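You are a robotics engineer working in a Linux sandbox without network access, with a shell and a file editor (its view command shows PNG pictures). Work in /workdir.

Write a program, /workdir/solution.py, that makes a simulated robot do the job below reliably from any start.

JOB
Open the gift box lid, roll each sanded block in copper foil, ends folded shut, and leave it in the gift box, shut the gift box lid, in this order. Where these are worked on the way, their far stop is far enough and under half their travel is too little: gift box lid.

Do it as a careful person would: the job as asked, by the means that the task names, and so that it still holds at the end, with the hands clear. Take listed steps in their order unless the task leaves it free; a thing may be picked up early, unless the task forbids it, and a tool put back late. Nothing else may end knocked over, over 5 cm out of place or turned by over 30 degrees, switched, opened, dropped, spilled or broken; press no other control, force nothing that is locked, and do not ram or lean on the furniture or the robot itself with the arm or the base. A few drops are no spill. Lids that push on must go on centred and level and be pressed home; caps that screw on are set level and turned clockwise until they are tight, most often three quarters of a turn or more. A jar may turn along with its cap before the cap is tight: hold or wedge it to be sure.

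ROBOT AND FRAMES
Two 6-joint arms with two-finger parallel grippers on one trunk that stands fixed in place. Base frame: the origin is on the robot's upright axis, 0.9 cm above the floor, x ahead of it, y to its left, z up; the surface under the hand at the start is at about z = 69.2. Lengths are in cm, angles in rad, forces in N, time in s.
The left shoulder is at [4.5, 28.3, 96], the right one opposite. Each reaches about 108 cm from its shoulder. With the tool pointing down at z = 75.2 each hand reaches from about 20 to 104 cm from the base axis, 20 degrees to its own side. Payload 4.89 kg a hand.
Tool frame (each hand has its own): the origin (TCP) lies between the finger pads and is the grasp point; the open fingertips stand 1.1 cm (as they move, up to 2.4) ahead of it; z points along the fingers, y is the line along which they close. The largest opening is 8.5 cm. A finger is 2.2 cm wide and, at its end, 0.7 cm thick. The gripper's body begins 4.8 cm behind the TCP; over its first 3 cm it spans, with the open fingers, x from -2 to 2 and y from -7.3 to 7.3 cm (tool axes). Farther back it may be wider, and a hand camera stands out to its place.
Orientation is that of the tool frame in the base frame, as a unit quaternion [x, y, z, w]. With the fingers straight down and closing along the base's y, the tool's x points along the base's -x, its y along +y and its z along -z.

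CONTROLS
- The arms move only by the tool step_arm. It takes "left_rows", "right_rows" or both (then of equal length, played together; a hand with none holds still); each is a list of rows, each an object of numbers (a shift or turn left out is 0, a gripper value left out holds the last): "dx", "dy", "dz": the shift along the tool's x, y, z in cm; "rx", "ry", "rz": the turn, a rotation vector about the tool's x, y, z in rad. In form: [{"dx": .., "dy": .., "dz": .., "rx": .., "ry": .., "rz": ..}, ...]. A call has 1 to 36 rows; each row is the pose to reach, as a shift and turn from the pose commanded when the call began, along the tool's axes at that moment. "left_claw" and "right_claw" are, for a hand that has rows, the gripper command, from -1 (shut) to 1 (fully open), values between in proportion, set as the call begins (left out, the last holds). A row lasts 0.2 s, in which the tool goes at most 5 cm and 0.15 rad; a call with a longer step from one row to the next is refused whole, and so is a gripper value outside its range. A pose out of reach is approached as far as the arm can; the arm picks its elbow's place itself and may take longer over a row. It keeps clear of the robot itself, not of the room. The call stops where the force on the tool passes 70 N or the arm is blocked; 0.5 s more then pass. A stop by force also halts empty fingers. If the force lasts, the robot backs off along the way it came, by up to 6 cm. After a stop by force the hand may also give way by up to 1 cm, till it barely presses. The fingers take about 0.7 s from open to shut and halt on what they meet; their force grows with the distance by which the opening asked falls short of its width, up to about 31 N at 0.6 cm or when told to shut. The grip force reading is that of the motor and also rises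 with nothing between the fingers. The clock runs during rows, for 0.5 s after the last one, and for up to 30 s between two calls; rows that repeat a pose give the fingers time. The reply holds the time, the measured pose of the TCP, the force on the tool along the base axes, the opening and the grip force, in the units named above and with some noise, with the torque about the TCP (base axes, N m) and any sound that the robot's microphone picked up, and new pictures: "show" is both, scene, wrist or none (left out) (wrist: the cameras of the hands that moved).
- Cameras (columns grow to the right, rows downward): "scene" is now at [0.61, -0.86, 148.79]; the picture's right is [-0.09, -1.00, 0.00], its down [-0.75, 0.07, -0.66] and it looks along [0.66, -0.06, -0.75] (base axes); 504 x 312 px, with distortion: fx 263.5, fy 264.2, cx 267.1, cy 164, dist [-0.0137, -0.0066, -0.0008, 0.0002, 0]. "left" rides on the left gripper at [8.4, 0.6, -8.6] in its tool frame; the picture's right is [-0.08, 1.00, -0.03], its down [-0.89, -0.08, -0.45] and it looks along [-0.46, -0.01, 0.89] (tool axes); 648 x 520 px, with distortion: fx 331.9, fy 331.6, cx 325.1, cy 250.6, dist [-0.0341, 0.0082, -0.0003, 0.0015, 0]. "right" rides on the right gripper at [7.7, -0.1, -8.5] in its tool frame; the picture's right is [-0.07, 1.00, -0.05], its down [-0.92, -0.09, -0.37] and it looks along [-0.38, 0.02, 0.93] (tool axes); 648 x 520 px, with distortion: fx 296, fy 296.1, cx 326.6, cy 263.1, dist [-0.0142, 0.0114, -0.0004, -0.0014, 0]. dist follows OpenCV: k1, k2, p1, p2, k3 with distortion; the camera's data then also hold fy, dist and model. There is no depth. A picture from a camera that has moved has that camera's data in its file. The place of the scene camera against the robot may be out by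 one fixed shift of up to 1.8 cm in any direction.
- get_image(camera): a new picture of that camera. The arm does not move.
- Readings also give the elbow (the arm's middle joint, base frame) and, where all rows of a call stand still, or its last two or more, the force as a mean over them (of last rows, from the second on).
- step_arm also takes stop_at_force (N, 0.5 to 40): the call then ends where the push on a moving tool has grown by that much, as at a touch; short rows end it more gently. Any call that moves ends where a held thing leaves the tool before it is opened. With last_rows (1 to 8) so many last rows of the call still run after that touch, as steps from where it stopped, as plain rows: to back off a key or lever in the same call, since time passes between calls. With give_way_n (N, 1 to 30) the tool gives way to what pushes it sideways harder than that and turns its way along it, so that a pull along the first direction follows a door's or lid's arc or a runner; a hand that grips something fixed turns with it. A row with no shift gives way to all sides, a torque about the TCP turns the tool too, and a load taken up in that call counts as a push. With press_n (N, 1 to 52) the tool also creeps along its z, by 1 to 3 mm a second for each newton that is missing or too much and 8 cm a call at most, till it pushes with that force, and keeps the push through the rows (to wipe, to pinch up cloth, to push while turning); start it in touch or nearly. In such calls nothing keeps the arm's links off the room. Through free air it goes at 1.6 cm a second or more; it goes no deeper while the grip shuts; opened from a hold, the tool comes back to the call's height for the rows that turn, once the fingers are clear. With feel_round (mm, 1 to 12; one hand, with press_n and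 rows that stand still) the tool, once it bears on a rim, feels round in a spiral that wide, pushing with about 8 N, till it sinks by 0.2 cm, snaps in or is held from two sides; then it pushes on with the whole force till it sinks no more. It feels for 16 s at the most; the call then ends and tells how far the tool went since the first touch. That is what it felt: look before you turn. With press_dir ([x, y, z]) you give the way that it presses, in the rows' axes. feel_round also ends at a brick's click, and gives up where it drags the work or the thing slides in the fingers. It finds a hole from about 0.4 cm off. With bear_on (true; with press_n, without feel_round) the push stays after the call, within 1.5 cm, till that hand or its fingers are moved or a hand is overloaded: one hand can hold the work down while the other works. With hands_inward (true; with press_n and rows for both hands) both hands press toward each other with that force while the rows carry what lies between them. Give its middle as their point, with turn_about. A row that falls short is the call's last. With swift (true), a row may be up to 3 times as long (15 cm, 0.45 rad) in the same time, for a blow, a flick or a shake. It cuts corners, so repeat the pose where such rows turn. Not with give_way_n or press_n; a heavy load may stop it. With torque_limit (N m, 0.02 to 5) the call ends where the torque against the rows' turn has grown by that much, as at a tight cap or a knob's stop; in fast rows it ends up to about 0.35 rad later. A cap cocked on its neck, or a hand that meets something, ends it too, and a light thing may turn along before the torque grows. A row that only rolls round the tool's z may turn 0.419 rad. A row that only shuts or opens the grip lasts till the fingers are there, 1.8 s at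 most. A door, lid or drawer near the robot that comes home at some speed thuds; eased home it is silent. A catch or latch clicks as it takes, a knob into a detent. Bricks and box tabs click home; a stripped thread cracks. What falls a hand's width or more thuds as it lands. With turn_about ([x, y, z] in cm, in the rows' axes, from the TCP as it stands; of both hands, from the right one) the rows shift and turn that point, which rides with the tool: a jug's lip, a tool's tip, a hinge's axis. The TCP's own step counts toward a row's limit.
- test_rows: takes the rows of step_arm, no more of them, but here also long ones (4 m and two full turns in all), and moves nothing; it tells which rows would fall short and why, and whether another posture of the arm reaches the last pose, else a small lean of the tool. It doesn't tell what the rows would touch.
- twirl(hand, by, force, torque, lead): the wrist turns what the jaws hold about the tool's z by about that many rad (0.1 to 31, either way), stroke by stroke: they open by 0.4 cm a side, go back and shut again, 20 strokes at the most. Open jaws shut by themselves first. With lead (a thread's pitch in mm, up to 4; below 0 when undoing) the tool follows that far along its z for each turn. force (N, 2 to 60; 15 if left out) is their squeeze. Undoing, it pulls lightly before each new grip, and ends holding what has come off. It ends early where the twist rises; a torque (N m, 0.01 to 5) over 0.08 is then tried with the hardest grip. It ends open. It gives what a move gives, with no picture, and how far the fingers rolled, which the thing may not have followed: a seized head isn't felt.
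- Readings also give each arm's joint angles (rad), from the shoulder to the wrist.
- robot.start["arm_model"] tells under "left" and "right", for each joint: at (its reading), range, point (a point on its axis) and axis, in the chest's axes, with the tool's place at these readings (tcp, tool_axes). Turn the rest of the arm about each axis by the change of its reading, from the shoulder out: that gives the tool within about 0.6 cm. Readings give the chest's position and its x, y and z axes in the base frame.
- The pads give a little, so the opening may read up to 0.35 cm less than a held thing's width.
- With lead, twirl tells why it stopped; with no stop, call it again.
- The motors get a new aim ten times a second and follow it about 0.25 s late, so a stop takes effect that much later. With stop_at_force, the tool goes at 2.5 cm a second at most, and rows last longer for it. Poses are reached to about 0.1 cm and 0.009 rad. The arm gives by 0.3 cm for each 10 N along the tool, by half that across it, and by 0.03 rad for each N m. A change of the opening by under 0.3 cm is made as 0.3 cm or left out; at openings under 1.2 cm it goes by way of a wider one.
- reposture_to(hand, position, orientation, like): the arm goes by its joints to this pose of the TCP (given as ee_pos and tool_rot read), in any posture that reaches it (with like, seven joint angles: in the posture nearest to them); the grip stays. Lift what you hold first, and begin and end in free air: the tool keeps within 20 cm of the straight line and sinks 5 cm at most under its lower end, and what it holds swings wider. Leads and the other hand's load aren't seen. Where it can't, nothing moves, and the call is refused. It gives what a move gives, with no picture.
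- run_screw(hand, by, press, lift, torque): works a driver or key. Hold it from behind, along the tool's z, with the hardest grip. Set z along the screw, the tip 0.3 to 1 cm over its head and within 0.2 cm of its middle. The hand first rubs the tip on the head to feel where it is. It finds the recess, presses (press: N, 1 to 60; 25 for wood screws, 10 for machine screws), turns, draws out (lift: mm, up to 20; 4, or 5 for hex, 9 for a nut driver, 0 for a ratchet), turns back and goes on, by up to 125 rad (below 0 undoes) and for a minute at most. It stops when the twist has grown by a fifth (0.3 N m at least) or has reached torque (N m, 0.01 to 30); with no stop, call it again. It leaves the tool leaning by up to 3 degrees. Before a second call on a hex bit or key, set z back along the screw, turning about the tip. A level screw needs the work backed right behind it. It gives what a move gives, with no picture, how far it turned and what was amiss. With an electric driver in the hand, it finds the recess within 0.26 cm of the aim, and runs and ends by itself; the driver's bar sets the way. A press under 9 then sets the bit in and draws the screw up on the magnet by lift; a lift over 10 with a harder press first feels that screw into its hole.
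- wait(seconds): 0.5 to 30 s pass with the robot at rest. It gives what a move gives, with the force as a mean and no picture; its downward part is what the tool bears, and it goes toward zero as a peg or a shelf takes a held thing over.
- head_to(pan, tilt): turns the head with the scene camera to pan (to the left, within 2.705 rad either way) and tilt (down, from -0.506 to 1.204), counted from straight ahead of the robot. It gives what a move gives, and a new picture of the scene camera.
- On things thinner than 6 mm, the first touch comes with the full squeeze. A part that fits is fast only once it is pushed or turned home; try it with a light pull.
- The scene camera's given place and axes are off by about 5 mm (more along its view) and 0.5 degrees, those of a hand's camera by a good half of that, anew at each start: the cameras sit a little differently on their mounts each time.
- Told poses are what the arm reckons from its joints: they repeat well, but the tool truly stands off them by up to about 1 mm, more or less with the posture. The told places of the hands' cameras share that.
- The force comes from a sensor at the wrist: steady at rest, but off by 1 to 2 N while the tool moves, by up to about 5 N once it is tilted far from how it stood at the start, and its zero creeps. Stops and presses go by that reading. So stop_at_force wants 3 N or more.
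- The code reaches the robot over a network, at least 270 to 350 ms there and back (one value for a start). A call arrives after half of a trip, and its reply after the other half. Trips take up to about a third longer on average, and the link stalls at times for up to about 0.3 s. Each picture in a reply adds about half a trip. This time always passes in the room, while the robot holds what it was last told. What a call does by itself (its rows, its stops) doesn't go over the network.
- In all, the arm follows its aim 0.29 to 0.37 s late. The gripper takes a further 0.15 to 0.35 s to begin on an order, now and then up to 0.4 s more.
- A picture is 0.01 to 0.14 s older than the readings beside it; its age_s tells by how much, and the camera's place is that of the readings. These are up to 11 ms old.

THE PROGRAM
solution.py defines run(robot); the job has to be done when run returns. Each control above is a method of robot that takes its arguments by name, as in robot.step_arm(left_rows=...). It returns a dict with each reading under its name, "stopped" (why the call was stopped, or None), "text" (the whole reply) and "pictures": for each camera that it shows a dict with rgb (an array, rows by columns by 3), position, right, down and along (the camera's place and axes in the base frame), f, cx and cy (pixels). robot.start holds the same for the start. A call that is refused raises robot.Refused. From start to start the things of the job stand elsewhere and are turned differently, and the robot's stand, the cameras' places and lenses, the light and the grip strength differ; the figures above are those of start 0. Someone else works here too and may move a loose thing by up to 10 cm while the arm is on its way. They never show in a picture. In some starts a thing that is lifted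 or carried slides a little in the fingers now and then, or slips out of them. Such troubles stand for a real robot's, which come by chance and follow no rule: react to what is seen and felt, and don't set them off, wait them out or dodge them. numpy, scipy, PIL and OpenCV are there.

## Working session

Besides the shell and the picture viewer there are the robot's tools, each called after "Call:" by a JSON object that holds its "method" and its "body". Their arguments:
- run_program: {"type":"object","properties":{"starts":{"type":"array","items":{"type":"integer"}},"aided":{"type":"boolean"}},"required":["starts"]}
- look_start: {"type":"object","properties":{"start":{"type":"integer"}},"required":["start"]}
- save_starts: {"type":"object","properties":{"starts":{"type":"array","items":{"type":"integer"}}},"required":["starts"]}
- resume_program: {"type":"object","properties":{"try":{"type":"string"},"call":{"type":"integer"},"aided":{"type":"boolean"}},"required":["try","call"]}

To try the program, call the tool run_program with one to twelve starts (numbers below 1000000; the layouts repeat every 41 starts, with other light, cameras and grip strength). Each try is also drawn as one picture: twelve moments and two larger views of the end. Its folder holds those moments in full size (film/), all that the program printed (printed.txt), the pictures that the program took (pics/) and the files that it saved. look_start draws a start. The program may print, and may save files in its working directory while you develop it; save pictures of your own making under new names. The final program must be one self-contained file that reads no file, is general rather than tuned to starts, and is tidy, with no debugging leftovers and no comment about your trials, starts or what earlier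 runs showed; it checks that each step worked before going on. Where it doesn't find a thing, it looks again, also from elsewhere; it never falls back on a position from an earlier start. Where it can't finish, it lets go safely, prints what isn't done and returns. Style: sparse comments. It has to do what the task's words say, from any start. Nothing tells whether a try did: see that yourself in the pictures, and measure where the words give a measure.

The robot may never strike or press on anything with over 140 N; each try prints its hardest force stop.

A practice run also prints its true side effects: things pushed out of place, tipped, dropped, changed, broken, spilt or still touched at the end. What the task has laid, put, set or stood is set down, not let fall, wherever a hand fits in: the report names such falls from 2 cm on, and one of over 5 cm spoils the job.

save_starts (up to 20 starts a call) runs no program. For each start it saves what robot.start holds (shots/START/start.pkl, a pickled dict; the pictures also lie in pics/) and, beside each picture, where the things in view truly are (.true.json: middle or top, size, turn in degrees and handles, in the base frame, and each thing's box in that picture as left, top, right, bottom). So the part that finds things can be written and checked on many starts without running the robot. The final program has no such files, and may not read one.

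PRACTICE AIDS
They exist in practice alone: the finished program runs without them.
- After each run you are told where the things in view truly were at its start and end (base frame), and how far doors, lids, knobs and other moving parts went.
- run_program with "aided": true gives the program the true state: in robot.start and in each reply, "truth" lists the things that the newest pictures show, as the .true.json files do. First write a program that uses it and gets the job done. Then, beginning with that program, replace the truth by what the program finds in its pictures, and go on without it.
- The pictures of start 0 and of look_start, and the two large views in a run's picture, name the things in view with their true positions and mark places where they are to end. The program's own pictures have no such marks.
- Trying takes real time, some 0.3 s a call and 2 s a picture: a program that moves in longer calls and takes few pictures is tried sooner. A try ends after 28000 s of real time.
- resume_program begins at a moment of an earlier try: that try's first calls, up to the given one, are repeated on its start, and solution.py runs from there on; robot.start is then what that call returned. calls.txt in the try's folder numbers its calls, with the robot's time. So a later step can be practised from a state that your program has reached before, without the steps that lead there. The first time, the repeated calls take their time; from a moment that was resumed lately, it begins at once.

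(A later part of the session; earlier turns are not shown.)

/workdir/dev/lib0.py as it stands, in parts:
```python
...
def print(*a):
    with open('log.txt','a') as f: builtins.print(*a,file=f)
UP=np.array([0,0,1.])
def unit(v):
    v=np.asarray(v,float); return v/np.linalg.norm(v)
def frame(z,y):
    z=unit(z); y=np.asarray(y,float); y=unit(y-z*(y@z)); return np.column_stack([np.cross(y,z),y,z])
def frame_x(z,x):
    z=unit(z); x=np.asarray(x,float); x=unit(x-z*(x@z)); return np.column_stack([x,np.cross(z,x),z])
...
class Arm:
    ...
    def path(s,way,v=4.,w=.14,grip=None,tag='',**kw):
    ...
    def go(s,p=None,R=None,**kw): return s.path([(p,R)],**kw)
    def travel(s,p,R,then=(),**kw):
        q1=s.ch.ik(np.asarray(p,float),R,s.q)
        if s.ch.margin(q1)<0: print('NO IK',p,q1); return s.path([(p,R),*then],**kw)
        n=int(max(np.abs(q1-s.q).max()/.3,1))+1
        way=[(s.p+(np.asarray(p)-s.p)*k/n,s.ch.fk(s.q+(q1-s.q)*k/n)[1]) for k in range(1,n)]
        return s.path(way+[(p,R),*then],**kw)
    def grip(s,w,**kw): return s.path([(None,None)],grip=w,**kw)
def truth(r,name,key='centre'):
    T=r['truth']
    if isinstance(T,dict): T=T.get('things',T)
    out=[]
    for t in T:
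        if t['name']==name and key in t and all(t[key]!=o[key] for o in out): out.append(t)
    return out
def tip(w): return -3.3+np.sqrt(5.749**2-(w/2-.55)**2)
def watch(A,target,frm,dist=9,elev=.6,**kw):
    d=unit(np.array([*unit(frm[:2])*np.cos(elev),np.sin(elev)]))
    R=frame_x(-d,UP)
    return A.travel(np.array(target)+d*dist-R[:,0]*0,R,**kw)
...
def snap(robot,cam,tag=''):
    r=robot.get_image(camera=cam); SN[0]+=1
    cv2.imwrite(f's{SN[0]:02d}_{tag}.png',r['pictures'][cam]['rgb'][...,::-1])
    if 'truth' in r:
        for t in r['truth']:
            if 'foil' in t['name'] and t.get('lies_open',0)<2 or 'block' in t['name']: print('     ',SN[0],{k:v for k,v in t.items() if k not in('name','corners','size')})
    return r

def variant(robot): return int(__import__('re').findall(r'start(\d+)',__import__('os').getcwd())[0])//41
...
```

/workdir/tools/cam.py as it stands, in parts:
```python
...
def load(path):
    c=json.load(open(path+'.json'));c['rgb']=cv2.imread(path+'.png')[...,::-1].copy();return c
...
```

```bash
cd /workdir; ls; ls dev tools; cat dev/lib0.py; cat dev/var.py; cat tools/mk.sh
```

```text
__pycache__
dev
pics
runs
shots
solution.py
start0
tools
dev:
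e1.py
e10.py
e11.py
e12.py
e13.py
e14.py
e15.py
e16.py
e17.py
e18.py
e19.py
e2.py
e20.py
e21.py
e22.py
e3.py
e4.py
e5.py
e6.py
e7.py
e8.py
e9.py
lib0.py
var.py

tools:
cam.py
layouts.py
mk.sh
mont.py
plotlay.py
strip.py
import numpy as np, cv2, json, time
from scipy.spatial.transform import Rotation as Rot, Slerp
import builtins
def print(*a):
    with open('log.txt','a') as f: builtins.print(*a,file=f)
UP=np.array([0,0,1.])
def unit(v):
    v=np.asarray(v,float); return v/np.linalg.norm(v)
def frame(z,y):
    z=unit(z); y=np.asarray(y,float); y=unit(y-z*(y@z)); return np.column_stack([np.cross(y,z),y,z])
def frame_x(z,x):
    z=unit(z); x=np.asarray(x,float); x=unit(x-z*(x@z)); return np.column_stack([x,np.cross(z,x),z])
def rot(axis,a): return Rot.from_rotvec(unit(axis)*a).as_matrix()
FLIP=np.diag([-1.,-1,1])
def rodr(k,a):
    K=np.array([[0,-k[2],k[1]],[k[2],0,-k[0]],[-k[1],k[0],0]]); return np.eye(3)+np.sin(a)*K+(1-np.cos(a))*K@K
class Chain:
    def __init__(s,start,side):
        m=start['arm_model'][side]; k=[0,1,3,4,5,6]; s.k=k
        C=np.array(start['chest axes'],float).T; o=np.array(start['chest position'],float)
        s.q0=np.array(m['at'])[k]; s.lim=np.array(m['range'])[k]
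        s.pt=np.array(m['point'])[k]@C.T+o; s.ax=np.array([unit(C@v) for v in np.array(m['axis'])[k]])
        s.p0=C@np.array(m['tcp'])+o; s.R0=C@Rot.from_matrix(np.array(m['tool_axes']).T).as_matrix()
    def fk(s,q):
        R=np.eye(3);t=np.zeros(3);P=[];A=[]
        for i in range(6):
            P.append(R@s.pt[i]+t);A.append(R@s.ax[i])
            Q=rodr(s.ax[i],q[i]-s.q0[i]); t=t+R@(s.pt[i]-Q@s.pt[i]); R=R@Q
        return R@s.p0+t,R@s.R0,np.array(P),np.array(A)
    def ik(s,p,R,q):
        q=np.array(q,float)
        for _ in range(60):
            p1,R1,P,A=s.fk(q); e=np.r_[(p-p1)/30,Rot.from_matrix(R@R1.T).as_rotvec()]
            if e@e<1e-7:
                q[5]=(q[5]+np.pi)%(2*np.pi)-np.pi
                return q
            J=np.vstack([np.cross(A,p1-P).T/30,A.T])
            d=J.T@np.linalg.solve(J@J.T+1e-3*np.eye(6),e); q+=d*min(1,.5/np.abs(d).max())
        return None
    def margin(s,q): return -1 if q is None else min((q-s.lim[:,0]).min(),(s.lim[:,1]-q).min())
class Arm:
    def __init__(s,robot,side):
        s.robot=robot; s.side=side; s.ch=Chain(robot.start if 'arm_model' in robot.start else START0,side); s.take(robot.start); s.sync()
    def take(s,r):
        s.r=r; s.mp=np.array(r[s.side+'_ee_pos'],float); s.mR=Rot.from_quat(r[s.side+'_tool_rot']).as_matrix()
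        s.q=np.array(r[s.side+'_joint angles'])[s.ch.k]; s.f=np.array(r[s.side+'_force']); s.w=r[s.side+'_gripper_width']
    def sync(s): s.p=s.mp.copy(); s.R=s.mR.copy()
    def rows(s,poses):
        out=[]
        for p,R in poses:
            d=s.R.T@(p-s.p); w=Rot.from_matrix(s.R.T@R).as_rotvec()
            out.append(dict(zip(('dx','dy','dz','rx','ry','rz'),map(float,(*d,*w)))))
        return out
    def dense(s,way,v=4.,w=.14):
        p0,R0=s.p,s.R; out=[]
        for p,R in way:
            p=p0 if p is None else np.asarray(p,float); R=R0 if R is None else R
            rv=Rot.from_matrix(R0.T@R).as_rotvec()
            n=max(1,int(np.ceil(max(np.linalg.norm(p-p0)/v,np.linalg.norm(rv)/w))))
            out+=[(p0+(p-p0)*k/n,R0@Rot.from_rotvec(rv*k/n).as_matrix()) for k in range(1,n+1)]
            p0,R0=p,R
        return out
    def path(s,way,v=4.,w=.14,grip=None,tag='',**kw):
        poses=s.dense(way,v,w)
        while poses:
            part,poses=poses[:36],poses[36:]
            a={s.side+'_rows':s.rows(part)}
            if grip is not None: a[s.side+'_claw']=float(np.clip(grip/4.25-1,-1,1))
            k=dict(kw)
            if poses: k.pop('show',None)
            r=s.robot.step_arm(**a,**k); s.take(r)
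            if r['stopped'] or 'press_n' in kw or 'give_way_n' in kw or 'out of reach' in r['text']: s.sync(); print('   TEXT',[l for l in r['text'].split('\n') if not l.startswith(('left','right','chest','head','time'))])
            else: s.p,s.R=part[-1]
            print(f"[{r['time_s']:.1f}] {s.side} {tag} p={s.mp} err={np.round(s.mp-part[-1][0],2)} f={s.f} w={s.w} gf={r[s.side+'_grip_force']} stop={(r['stopped'] or '')[:90]}", [l for l in r['text'].split('\n') if 'sound' in l.lower() or 'heard' in l.lower()] or '')
            if r['stopped'] or 'out of reach' in r['text']: break
        return r
    def go(s,p=None,R=None,**kw): return s.path([(p,R)],**kw)
    def travel(s,p,R,then=(),**kw):
        q1=s.ch.ik(np.asarray(p,float),R,s.q)
        if s.ch.margin(q1)<0: print('NO IK',p,q1); return s.path([(p,R),*then],**kw)
        n=int(max(np.abs(q1-s.q).max()/.3,1))+1
        way=[(s.p+(np.asarray(p)-s.p)*k/n,s.ch.fk(s.q+(q1-s.q)*k/n)[1]) for k in range(1,n)]
        return s.path(way+[(p,R),*then],**kw)
    def grip(s,w,**kw): return s.path([(None,None)],grip=w,**kw)
def truth(r,name,key='centre'):
    T=r['truth']
    if isinstance(T,dict): T=T.get('things',T)
    out=[]
    for t in T:
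        if t['name']==name and key in t and all(t[key]!=o[key] for o in out): out.append(t)
    return out
def tip(w): return -3.3+np.sqrt(5.749**2-(w/2-.55)**2)
def watch(A,target,frm,dist=9,elev=.6,**kw):
    d=unit(np.array([*unit(frm[:2])*np.cos(elev),np.sin(elev)]))
    R=frame_x(-d,UP)
    return A.travel(np.array(target)+d*dist-R[:,0]*0,R,**kw)
SN=[0]
def snap(robot,cam,tag=''):
    r=robot.get_image(camera=cam); SN[0]+=1
    cv2.imwrite(f's{SN[0]:02d}_{tag}.png',r['pictures'][cam]['rgb'][...,::-1])
    if 'truth' in r:
        for t in r['truth']:
            if 'foil' in t['name'] and t.get('lies_open',0)<2 or 'block' in t['name']: print('     ',SN[0],{k:v for k,v in t.items() if k not in('name','corners','size')})
    return r

def variant(robot): return int(__import__('re').findall(r'start(\d+)',__import__('os').getcwd())[0])//41
def both(L,R,wl,wr,**kw):
    n=max(len(wl),len(wr));wl=wl+[wl[-1]]*(n-len(wl));wr=wr+[wr[-1]]*(n-len(wr))
    for i in range(0,n,36):
        a,b=wl[i:i+36],wr[i:i+36]
        r=L.robot.step_arm(**{L.side+'_rows':L.rows(a),R.side+'_rows':R.rows(b)},**kw)
        for A,w in((L,a),(R,b)):
            A.take(r)
            if r['stopped'] or 'out of reach' in r['text']: A.sync();print('   TEXT',[l for l in r['text'].split('\n') if not l.startswith(('left','right','chest','head','time'))])
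            else: A.p,A.R=w[-1]
            print(f"[{r['time_s']:.1f}] both {A.side} p={A.mp} err={np.round(A.mp-w[-1][0],2)} f={A.f} w={A.w} stop={(r['stopped'] or '')[:90]}")
        if r['stopped']: break
    return r
VAR={332.1: 0, 355.0: 1, 329.4: 2, 344.4: 3, 328.0: 4, 307.6: 5, 325.0: 6, 350.8: 7}
START0={'arm_model': {'left': {'at': [0.09407, 0.3002, 0.0, 1.38649, 1.68721, 1.57062, 0.0925], 'range': [[-2.96706, 2.96706], [-1.65806, 1.95477], [0.0, 0.0], [0.03491, 2.86234], [-1.15192, 4.76475], [-2.96706, 2.96706], [-3.05433, 3.05433]], 'point': [[6.0, 42.0, 0.0], [4.7, 28.26, 0.0], [4.7, 28.26, 0.0], [18.45, 40.12, 40.6], [57.21, 36.46, 36.07], [56.02, 23.82, 36.07], [65.98, 22.88, 26.07]], 'axis': [[0.0, 0.0, -1.0], [0.094, 0.9956, 0.0], [0.0, 0.0, 0.0], [0.094, 0.9956, 0.0], [-0.094, -0.9956, 0.0], [0.9956, -0.094, 0.0006], [-0.0005, 0.0003, 1.0]], 'slides': [False, False, False, False, False, False, False], 'tcp': [65.99, 22.87, 11.87], 'tool_axes': [[-1.0, 0.0016, -0.0005], [0.0016, 1.0, -0.0003], [0.0005, -0.0003, -1.0]]}, 'right': {'at': [0.07348, -0.09215, 0.0, 1.7668, 1.67517, 1.5708, 0.074], 'range': [[-2.96706, 2.96706], [-1.65806, 1.95477], [0.0, 0.0], [0.03491, 2.86234], [-1.15192, 4.76475], [-2.96706, 2.96706], [-3.05433, 3.05433]], 'point': [[6.0, -42.0, 0.0], [4.99, -28.24, 0.0], [4.99, -28.24, 0.0], [2.05, -41.59, 42.32], [40.93, -38.73, 38.26], [40.0, -26.06, 38.26], [49.98, -25.33, 28.26]], 'axis': [[0.0, 0.0, 1.0], [-0.0734, 0.9973, 0.0], [0.0, 0.0, 0.0], [-0.0734, 0.9973, 0.0], [0.0734, -0.9973, 0.0], [-0.9973, -0.0734, -0.0005], [0.0005, 0.0001, -1.0]], 'slides': [False, False, False, False, False, False, False], 'tcp': [49.98, -25.33, 14.06], 'tool_axes': [[-1.0, 0.0005, -0.0005], [0.0005, 1.0, 0.0001], [0.0005, 0.0001, -1.0]]}}, 'chest axes':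 [[1.0, -0.0005, 0.0], [0.0005, 1.0, 0.0], [0.0, 0.0, 1.0]], 'chest position': [-0.0, -0.01, 96.01]}
#!/bin/bash
cd /workdir; cat dev/lib0.py dev/var.py "$@" > solution.py; python3 -m py_compile solution.py; date
```

```bash
cd /workdir; cat dev/e22.py; cat dev/e4.py
```

```text
def run(robot):
    V=variant(robot)
    L=Arm(robot,'left');R=Arm(robot,'right')
    def state(r):
        lid=truth(r,'gift box lid')[0]
        pv=np.array(lid['pivot']);ax=unit(lid['axis']);f=np.cross(UP,ax)
        return pv,f,np.cross(f,UP),lid['now']
    pv,f,a,_=state(robot.start);z0=pv[2]-4.67
    P=lambda x,z,s=0:pv*[1,1,0]+f*x+a*s+UP*(z0+z)
    M=np.array([f,a,UP]);ax=np.cross(f,UP)
    def rep(A,tag=''):
        lid=(truth(A.r,'gift box lid') or [None])[0]
        if lid: print('LIFT',tag,lid['now'],np.round(M@(lid['handles'][0]-P(0,0)),1),np.round(M@(lid['pivot']-P(0,0)),1),round(float(lid['axis']@f),2),np.round(M@A.r['left_force'],1),np.round(M@A.r['right_force'],1),[l[:120] for l in A.r['text'].split('\n') if not l.startswith(('left','right','chest','head','time')) or 'reach' in l])
        return lid['now'] if lid else 0
    def T(phi,x,z,s):
        E=P(.2,0,s);return E+rot(ax,phi)@(P(x,z,s)-E)+f*phi*7+UP*np.sin(2*phi)*.6
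    def side(sg,phi,gap,up=0):
        Q=rot(ax,phi-.72)@frame_x(-UP-a*sg*np.tan(.3+.38*phi),a*sg)
        return T(phi,9,2.8,sg*(9.92+gap))+UP*up-Q@[-1.1,0,tip(0)],Q
    def two(way,**kw): return both(L,R,L.dense([side(1,*w) for w in way],kw.get('v',1)),R.dense([side(-1,*w) for w in way],kw.pop('v',1)),**kw)
    L.travel(*side(1,0,2,8),grip=0);R.travel(*side(-1,0,2,8),grip=0)
    sq=-.5
    two([(0,2),(0,.6)],v=2);two([(0,sq)],v=.3);rep(L,'squeeze')
    top=1.56
    for ps in np.linspace(0,top,21).reshape(3,7): two([(p,sq) for p in ps],v=1.5);rep(L,'tilt')
    two([(top,.6)],v=.3);two([(top,2),(top,2,6)],v=2);rep(L,'stands')
    sg=-1 if P(-4,0)[1]<0 else 1
    H,K=(R,L) if sg<0 else (L,R)
    Qh=frame_x(-UP-f*.1,a*sg)
    hook=lambda z,x=13.62:T(top,x,z,6.1*sg)-Qh@[0,.5*np.sign(Qh[:,1]@-f),tip(0)]
    H.travel(hook(1.8,17),Qh,[(hook(1.8,14.3),Qh)],v=3)
    Q=frame_x(-UP-f*.6+a*sg*.55,-a*sg);k=Q.T@-UP;c=np.array([1.1*np.sign(k[0]),.5*np.sign(k[1]),tip(0)])
    B=T(top,13.5,1.5,0)-Q@c
    K.travel(B+UP*4-a*6*sg,Q,[(B+UP*.7,Q)],v=3)
    K.go(B-UP*1,v=.2,stop_at_force=4);rep(K,'touch');dz=K.mp[2]-B[2];print('LIFT dz',dz)
    if dz<-.7: return
    K.path([(None,None)]*6,press_n=45,bear_on=True,press_dir=list(map(float,K.R.T@-UP)));rep(K,'press')
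    H.go(hook(1.8)+UP*(dz+.12),v=.3);rep(H,'down')
    for k in range(0,24):
        H.go(hook(3.2+.12*k)+UP*(dz+.12),v=.3)
        if rep(H,'pull')>2: break
    snap(robot,H.side,'e')
    H.path([(H.p+f*1,None),(H.p+f+UP*3,None)],v=.7)
    K.go(K.mp+UP*3,v=.5);rep(K,'free')
    H.travel(*side(sg,top,2,6));K.travel(*side(-sg,top,2,6))
    two([(top,2),(top,.6)],v=2);two([(top,sq)],v=.3);rep(L,'squeeze')
    for ps in np.linspace(top,0,21).reshape(3,7): two([(p,sq) for p in ps],v=1.5);rep(L,'lower')
    two([(0,.6)],v=.3);two([(0,2),(0,2,6)],v=2);rep(L,'flat')
def run(robot):
    V=variant(robot)
    L=Arm(robot,'left');R=Arm(robot,'right')
    F=truth(robot.start,'copper foil sheet')[0];B=truth(robot.start,'sanded block')[0]
    c=np.array(F['own_corners']);u=unit(c[3]-c[0]);a=np.cross(UP,u);e=(c[0]+c[1])/2
    Rd=frame(-UP,u);bl,bw,bh=B['size']
    z0=70.14;e[2]=z0
    y=np.radians(B['yaw']);ba=np.array([np.cos(y),np.sin(y),0]);bc=np.array(B['centre']);bc[2]=z0
    Rb=frame_x(-UP,ba)
    L.travel(bc+UP*10,Rb,[(bc+UP*2.8,None)],grip=4.5)
    L.grip(0)
    D=7.6
    L.path([(bc+UP*8,None),(e+u*D+UP*8,Rd),(e+u*D+UP*2.9,None)])
    L.grip(4)
    watch(R,e+u*7+UP,-a,dist=14,elev=.35)
    P=lambda x,z:e+u*x+UP*z
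    fork=V in(1,3)
    w=8.5 if fork else 0; hw=1.1 if fork else .7
    Q=frame_x(-UP,-u) if fork else Rd
    L.path([(P(D,7),None),(P(-hw-.6,7),Q)])
    L.go(P(-hw-.6,tip(w)+.6),grip=w,v=1.5)
    L.go(P(-hw-.6,tip(w)-.5),v=.1,stop_at_force=3)
    e[2]=L.mp[2]-tip(w);print('table',e[2])
    T=lambda x,z:(P(x-hw,z+tip(w)),None)
    x0=D-bw/2;d0=.3 if V<2 else .15;k=.6 if V<2 else .5
    arc=lambda t:T(x0-(x0-d0-k*t)*np.cos(t),(x0-d0-k*t)*np.sin(t)+.02)
    L.path([T(-.6,.02)]+[arc(t) for t in np.linspace(0,.4,6)],v=.4)
    snap(robot,'right','lift')
    L.path([arc(t) for t in np.linspace(.5,1.,6)]+[T(x0-1.5,3.5),T(x0-.3,.6)],v=.7)
    snap(robot,'right','up')
    L.path([T(x0-.3,bh+.1),T(x0,bh+.35),T(x0+bw+2*hw,bh+.35)],v=.7)
    snap(robot,'right','over')
    L.path([T(x0+bw+2*hw+.3,bh),T(x0+bw+2*hw+.3,.5),T(x0+bw+2*hw+1,.5),T(x0+bw+2*hw+2,7)],v=.7)
    snap(robot,'right','away')
```

```bash
cd /workdir; ls runs | head -100 | tr '\n' ' '; cat tools/strip.py; ls runs/003_*; python3 -c "
import json
print(json.dumps(json.load(open('shots/4/pics/000_scene.true.json')))[:3500])"
```

```text
004_start0 005_start0 007_start4 007_start45 007_start86 008_start4 008_start45 008_start86 009_start127 009_start4 009_start45 009_start86 010_start20 010_start61 011_start102 011_start143 011_start20 011_start61 012_start102 012_start143 012_start20 012_start61 013_start102 013_start143 013_start20 013_start61 014_start102 014_start143 014_start20 014_start61 015_start102 015_start20 015_start61 016_start102 016_start20 016_start61 017_start102 017_start143 017_start20 017_start61 018_start102 018_start20 018_start61 019_start102 019_start20 019_start61 020_start102 020_start143 020_start20 020_start61 021_start102 021_start20 021_start61 022_start102 022_start143 022_start20 022_start61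 023_start20 023_start61 024_start102 024_start20 024_start61 025_start102 025_start143 025_start20 025_start61 026_start102 026_start20 026_start61 027_start102 027_start143 027_start20 027_start61 028_start102 028_start143 028_start184 028_start20 028_start225 028_start61 029_start102 029_start20 029_start61 030_start102 030_start143 030_start20 030_start61 031_start20 031_start61 032_start24 032_start65 033_start20 033_start24 034_start12 034_start18 034_start20 034_start24 034_start35 import sys,cv2,numpy as np,glob
# strip.py nruns cols scale [crop x0 y0 x1 y1] : snaps of the last n runs
n=sys.argv[1];c=int(sys.argv[2]);sc=float(sys.argv[3]);cr=list(map(int,sys.argv[4:8])) or [100,60,560,400]
R=sorted(glob.glob('/workdir/runs/*'),key=lambda d:list(map(int,__import__('re').findall(r'\d+',d))))
R=[d for d in R if d.split('/')[-1].split('_')[0].lstrip('0') in n[1:].split(',')] if n[0]=='r' else R[-int(n):]
o=[]
for d in R:
    for f in sorted(glob.glob(d+'/s[0-9]*.png')):
        y=cv2.imread(f)[cr[1]:cr[3],cr[0]:cr[2]]
        y=(255*(y/255.)**.75).astype(np.uint8)
        y=cv2.resize(y,None,fx=sc,fy=sc,interpolation=cv2.INTER_AREA if sc<1 else cv2.INTER_CUBIC)
        cv2.putText(y,d.split('/')[-1][:3]+' '+f.split('/')[-1][1:-4],(3,12),0,.45,(0,255,0));o.append(y)
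    while len(o)%c:o.append(o[0]*0)
cv2.imwrite('/tmp/m.png',np.vstack([np.hstack(o[i:i+c]) for i in range(0,len(o),c)]))
{"time_s": 0.0, "things": [{"name": "gift box lid", "centre": [87.2, 4.2, 75.5], "handles": [[82.6, 9.2, 75.2]], "moves": "turns", "axis": [0.74, 0.68, 0.0], "pivot": [91.9, -1.0, 74.8], "now": -0.0, "shut_open": [0.0, 175.0], "box": [250, 99, 301, 135]}, {"name": "gift box", "top": [87.3, 4.1, 70.4], "size": [18.9, 12.2], "yaw": -137.0}, {"name": "copper foil sheet", "centre": [57.5, 11.1, 70.2], "corners": [[66.3, 1.9, 70.4], [65.7, 20.9, 70.4], [48.7, 20.3, 70.4], [49.4, 1.3, 70.4]], "top_z": 70.4, "own_corners": [[48.7, 20.3, 70.4], [49.4, 1.3, 70.4], [66.3, 1.9, 70.4], [65.7, 20.9, 70.4]], "lies_open": 1.0, "box": [222, 156, 276, 195]}, {"name": "copper foil sheet", "centre": [58.3, -11.9, 70.2], "corners": [[67.1, -21.1, 70.4], [66.5, -2.1, 70.4], [49.5, -2.7, 70.4], [50.1, -21.7, 70.4]], "top_z": 70.4, "own_corners": [[49.5, -2.7, 70.4], [50.1, -21.7, 70.4], [67.1, -21.1, 70.4], [66.5, -2.1, 70.4]], "lies_open": 1.0, "box": [286, 159, 340, 199]}, {"name": "sanded block", "centre": [71.2, 23.3, 71.0], "size": [12.1, 2.6, 1.8], "yaw": 109.0, "tilt": 0, "foot_top_z": [70.1, 71.9], "box": [210, 139, 241, 150]}, {"name": "sanded block", "centre": [73.6, -19.3, 71.0], "size": [12.1, 2.6, 1.8], "yaw": -28.0, "tilt": 0, "foot_top_z": [70.1, 71.9], "box": [320, 137, 338, 160]}]}ls: cannot access 'runs/003_*': No such file or directory
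```

```bash
cd /workdir; python3 tools/strip.py r9 4 0.8
```

```text
(no output)
```

View /tmp/m.png

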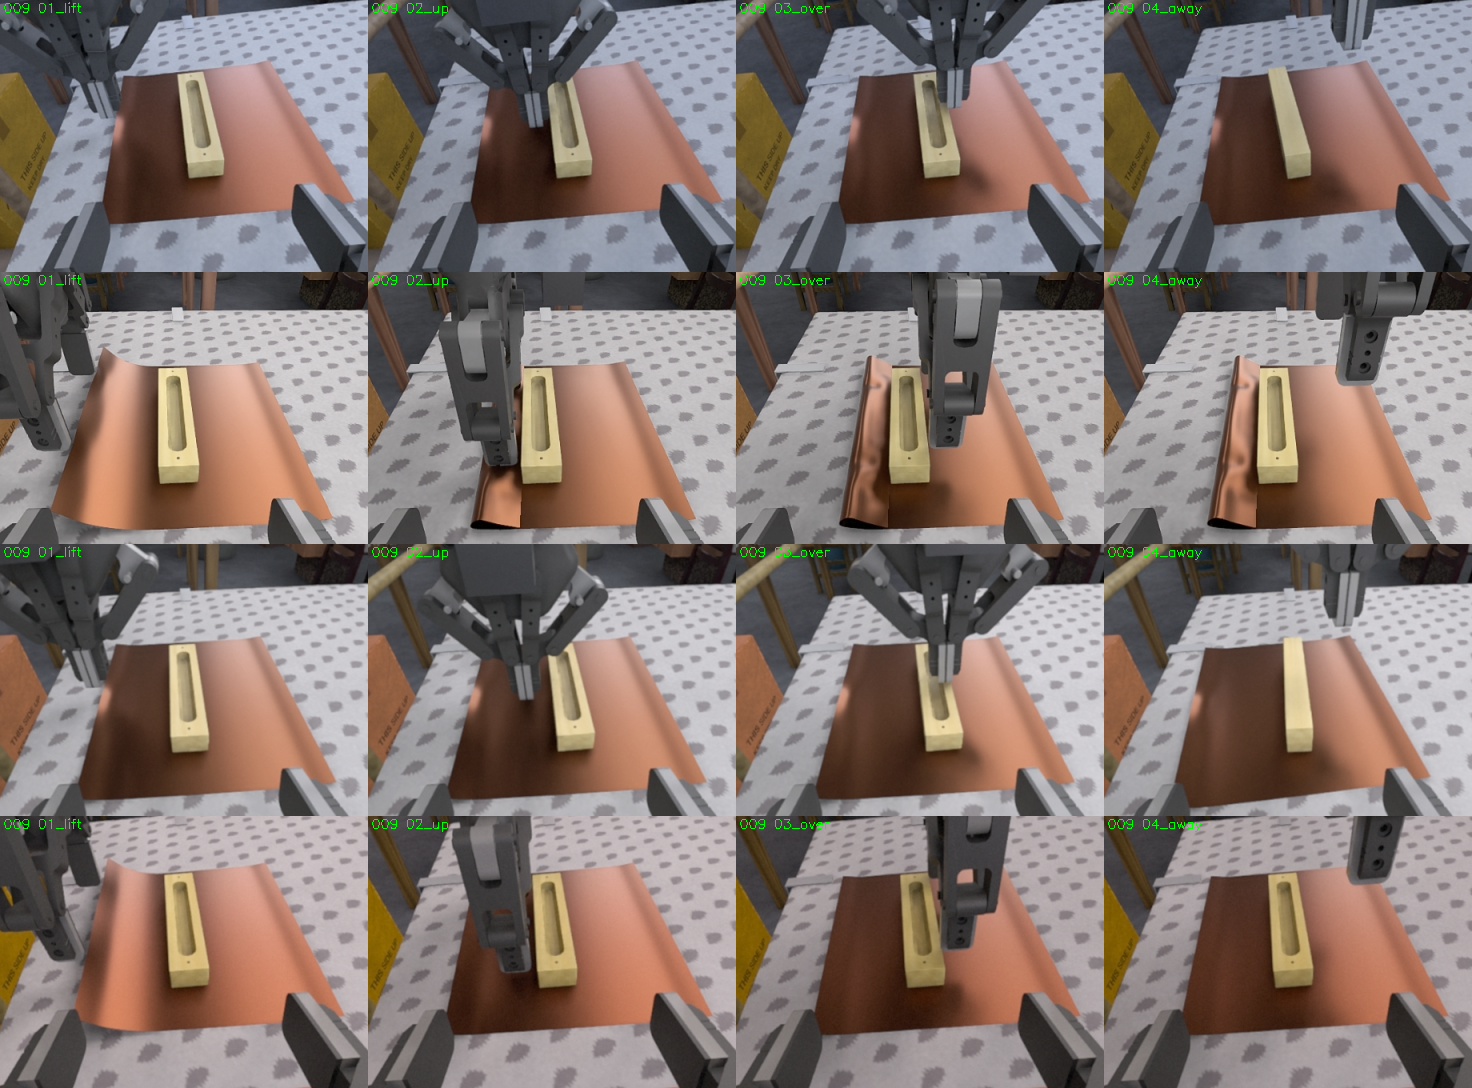

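```bash
cd /workdir; cat > dev/e23.py <<'EOF'
def run(robot):
    V=variant(robot)
    L=Arm(robot,'left');R=Arm(robot,'right')
    F=truth(robot.start,'copper foil sheet')[0];B=truth(robot.start,'sanded block')[0]
    c=np.array(F['own_corners']);u=unit(c[3]-c[0]);a=np.cross(UP,u);e=(c[0]+c[1])/2
    Rd=frame(-UP,u);bl,bw,bh=B['size']
    z0=70.14;e[2]=z0
    y=np.radians(B['yaw']);ba=np.array([np.cos(y),np.sin(y),0]);bc=np.array(B['centre']);bc[2]=z0
    Rb=frame_x(-UP,ba)
    L.travel(bc+UP*10,Rb,[(bc+UP*2.8,None)],grip=4.5)
    L.grip(0)
    x0=[7,7,5.2,8.5][V];D=x0+bw/2
    L.path([(bc+UP*8,None),(e+u*D+UP*8,Rd),(e+u*D+UP*2.9,None)])
    L.grip(4)
    watch(R,e+u*8+UP,-a,dist=14,elev=.3)
    P=lambda x,z:e+u*x+UP*z
    w=8.5; hw=1.1
    Q=frame_x(-UP,-u)
    L.path([(P(D,7),None),(P(-hw-.6,7),Q)])
    L.go(P(-hw-.6,tip(w)+.6),grip=w,v=1.5)
    L.go(P(-hw-.6,tip(w)-.5),v=.1,stop_at_force=3)
    e[2]=L.mp[2]-tip(w);print('table',e[2])
    T=lambda x,z:(P(x-hw,z+tip(w)),None)
    d0=[.3,.6,.45,.45][V];k=.6
    arc=lambda t:T(x0-(x0-d0-k*t)*np.cos(t),(x0-d0-k*t)*np.sin(t)+.02)
    r2=x0-d0-k*1.57-bh
    arc2=lambda t:T(x0+r2*np.sin(t),bh+r2*np.cos(t)+.4*t/1.57)
    L.path([T(-.6,.02)]+[arc(t) for t in np.linspace(0,.4,6)],v=.4)
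    L.path([arc(t) for t in np.linspace(.5,1.57,11)],v=.7)
    snap(robot,'right','up')
    L.path([arc2(t) for t in np.linspace(0,1.57,9)],v=.7)
    snap(robot,'right','over')
    L.path([T(2*x0-bh,bh+.4)],v=.5)
    snap(robot,'right','pull')
    L.path([T(2*x0-bh,9)],v=1)
    snap(robot,'right','away')
EOF
tools/mk.sh dev/e23.py
```

```text
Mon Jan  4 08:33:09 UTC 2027
```

Call:
{"method": "run_program", "body": {"starts": [4,45,86,127], "aided": true}}

```text
start 4: the program ran to its end; ended at 40 s after 17 calls; force stops 0; side effects: none; picture: runs/035_start4/film.png
truly, at the start (base frame, cm): gift box lid middle [87.2, 4.2, 75.5], turned to -0.0 degrees (shut 0.0, open 175.0); gift box top [87.3, 4.1, 70.4], turned -137.0 degrees; copper foil sheet middle [57.5, 11.1, 70.2], its own corners [[48.7, 20.3, 70.4], [49.4, 1.3, 70.4], [66.3, 1.9, 70.4], [65.7, 20.9, 70.4]], 100% lying open; copper foil sheet middle [58.3, -11.9, 70.2], its own corners [[49.5, -2.7, 70.4], [50.1, -21.7, 70.4], [67.1, -21.1, 70.4], [66.5, -2.1, 70.4]], 100% lying open; sanded block middle [71.2, 23.3, 71.0], turned 109.0 degrees; sanded block middle [73.6, -19.3, 71.0], turned -28.0 degrees
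truly, at the end (base frame, cm): gift box lid middle [87.2, 4.2, 75.5], turned to -0.0 degrees (shut 0.0, open 175.0); gift box top [87.3, 4.1, 70.4], turned -137.0 degrees; copper foil sheet middle [57.9, 11.1, 70.2], its own corners [[49.1, 20.4, 70.4], [49.7, 1.4, 70.5], [66.6, 1.9, 70.4], [66.0, 20.9, 70.4]], 100% lying open; copper foil sheet middle [58.3, -11.9, 70.2], its own corners [[49.5, -2.7, 70.4], [50.1, -21.7, 70.4], [67.1, -21.1, 70.4], [66.5, -2.1, 70.4]], 100% lying open; sanded block middle [57.7, 11.1, 71.0], turned 92.0 degrees; sanded block middle [73.6, -19.3, 71.0], turned -28.0 degrees; gift box middle [87.1, 4.3, 72.5], turned -137.0 degrees
truly, parts that move: gift box lid turns from 0 (shut) to 175 (open) degrees: -0 at the start, -0 to -0 on the way, -0 at the end

start 45: the program ran to its end; ended at 40 s after 17 calls; force stops 0; side effects: none; picture: runs/035_start45/film.png
truly, at the start (base frame, cm): gift box lid middle [87.2, 4.2, 75.5], turned to -0.0 degrees (shut 0.0, open 175.0); gift box top [87.3, 4.1, 70.4], turned -137.0 degrees; copper foil sheet middle [57.5, 11.1, 70.2], its own corners [[48.7, 20.3, 70.4], [49.4, 1.3, 70.4], [66.3, 1.9, 70.4], [65.7, 20.9, 70.4]], 100% lying open; copper foil sheet middle [58.3, -11.9, 70.2], its own corners [[49.5, -2.7, 70.4], [50.1, -21.7, 70.4], [67.1, -21.1, 70.4], [66.5, -2.1, 70.4]], 100% lying open; sanded block middle [71.2, 23.3, 71.0], turned 109.0 degrees; sanded block middle [73.6, -19.3, 71.0], turned -28.0 degrees
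truly, at the end (base frame, cm): gift box lid middle [87.2, 4.2, 75.5], turned to -0.0 degrees (shut 0.0, open 175.0); gift box top [87.3, 4.1, 70.4], turned -137.0 degrees; copper foil sheet middle [58.2, 11.1, 70.4], its own corners [[49.5, 20.3, 71.7], [50.3, 1.3, 72.0], [66.9, 1.9, 70.4], [66.3, 20.9, 70.4]], 100% lying open; copper foil sheet middle [58.3, -11.9, 70.2], its own corners [[49.5, -2.7, 70.4], [50.1, -21.7, 70.4], [67.1, -21.1, 70.4], [66.5, -2.1, 70.4]], 100% lying open; sanded block middle [58.0, 11.0, 71.0], turned 92.0 degrees; sanded block middle [73.6, -19.3, 71.0], turned -28.0 degrees; gift box middle [87.1, 4.3, 72.5], turned -137.0 degrees
truly, parts that move: gift box lid turns from 0 (shut) to 175 (open) degrees: -0 at the start, -0 to -0 on the way, -0 at the end

start 86: the program ran to its end; ended at 37 s after 17 calls; force stops 0; side effects: none; picture: runs/035_start86/film.png
truly, at the start (base frame, cm): gift box lid middle [87.2, 4.2, 75.5], turned to -0.0 degrees (shut 0.0, open 175.0); gift box top [87.3, 4.1, 70.4], turned -137.0 degrees; copper foil sheet middle [57.5, 11.1, 70.2], its own corners [[48.7, 20.3, 70.4], [49.4, 1.3, 70.4], [66.3, 1.9, 70.4], [65.7, 20.9, 70.4]], 100% lying open; copper foil sheet middle [58.3, -11.9, 70.2], its own corners [[49.5, -2.7, 70.4], [50.1, -21.7, 70.4], [67.1, -21.1, 70.4], [66.5, -2.1, 70.4]], 100% lying open; sanded block middle [71.2, 23.3, 71.0], turned 109.0 degrees; sanded block middle [73.6, -19.3, 71.0], turned -28.0 degrees
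truly, at the end (base frame, cm): gift box lid middle [87.2, 4.2, 75.5], turned to -0.0 degrees (shut 0.0, open 175.0); gift box top [87.3, 4.1, 70.4], turned -137.0 degrees; copper foil sheet middle [58.8, 11.1, 70.7], its own corners [[55.3, 20.5, 73.7], [56.0, 1.5, 73.6], [66.7, 1.8, 70.4], [66.2, 20.8, 70.4]], 80% lying open; copper foil sheet middle [58.3, -11.9, 70.2], its own corners [[49.5, -2.7, 70.4], [50.1, -21.7, 70.4], [67.1, -21.1, 70.4], [66.5, -2.1, 70.4]], 100% lying open; sanded block middle [56.1, 11.0, 71.0], turned 92.0 degrees; sanded block middle [73.6, -19.3, 71.0], turned -28.0 degrees; gift box middle [87.1, 4.3, 72.5], turned -137.0 degrees
truly, parts that move: gift box lid turns from 0 (shut) to 175 (open) degrees: -0 at the start, -0 to -0 on the way, -0 at the end

start 127: the program ran to its end; ended at 44 s after 17 calls; force stops 0; side effects: none; picture: runs/035_start127/film.png
truly, at the start (base frame, cm): gift box lid middle [87.2, 4.2, 75.5], turned to -0.0 degrees (shut 0.0, open 175.0); gift box top [87.3, 4.1, 70.4], turned -137.0 degrees; copper foil sheet middle [57.5, 11.1, 70.2], its own corners [[48.7, 20.3, 70.4], [49.4, 1.3, 70.4], [66.3, 1.9, 70.4], [65.7, 20.9, 70.4]], 100% lying open; copper foil sheet middle [58.3, -11.9, 70.2], its own corners [[49.5, -2.7, 70.4], [50.1, -21.7, 70.4], [67.1, -21.1, 70.4], [66.5, -2.1, 70.4]], 100% lying open; sanded block middle [71.2, 23.3, 71.0], turned 109.0 degrees; sanded block middle [73.6, -19.3, 71.0], turned -28.0 degrees
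truly, at the end (base frame, cm): gift box lid middle [87.2, 4.2, 75.5], turned to -0.0 degrees (shut 0.0, open 175.0); gift box top [87.3, 4.1, 70.4], turned -137.0 degrees; copper foil sheet middle [57.7, 11.1, 70.2], its own corners [[48.9, 20.3, 70.8], [49.6, 1.4, 70.9], [66.4, 1.9, 70.4], [65.8, 20.9, 70.4]], 100% lying open; copper foil sheet middle [58.3, -11.9, 70.2], its own corners [[49.5, -2.7, 70.4], [50.1, -21.7, 70.4], [67.1, -21.1, 70.4], [66.5, -2.1, 70.4]], 100% lying open; sanded block middle [58.9, 11.1, 71.0], turned 92.0 degrees; sanded block middle [73.6, -19.3, 71.0], turned -28.0 degrees; gift box middle [87.1, 4.3, 72.5], turned -137.0 degrees
truly, parts that move: gift box lid turns from 0 (shut) to 175 (open) degrees: -0 at the start, -0 to -0 on the way, -0 at the end
```

```bash
cd /workdir; python3 tools/strip.py 4 4 0.8
```

```text
(no output)
```

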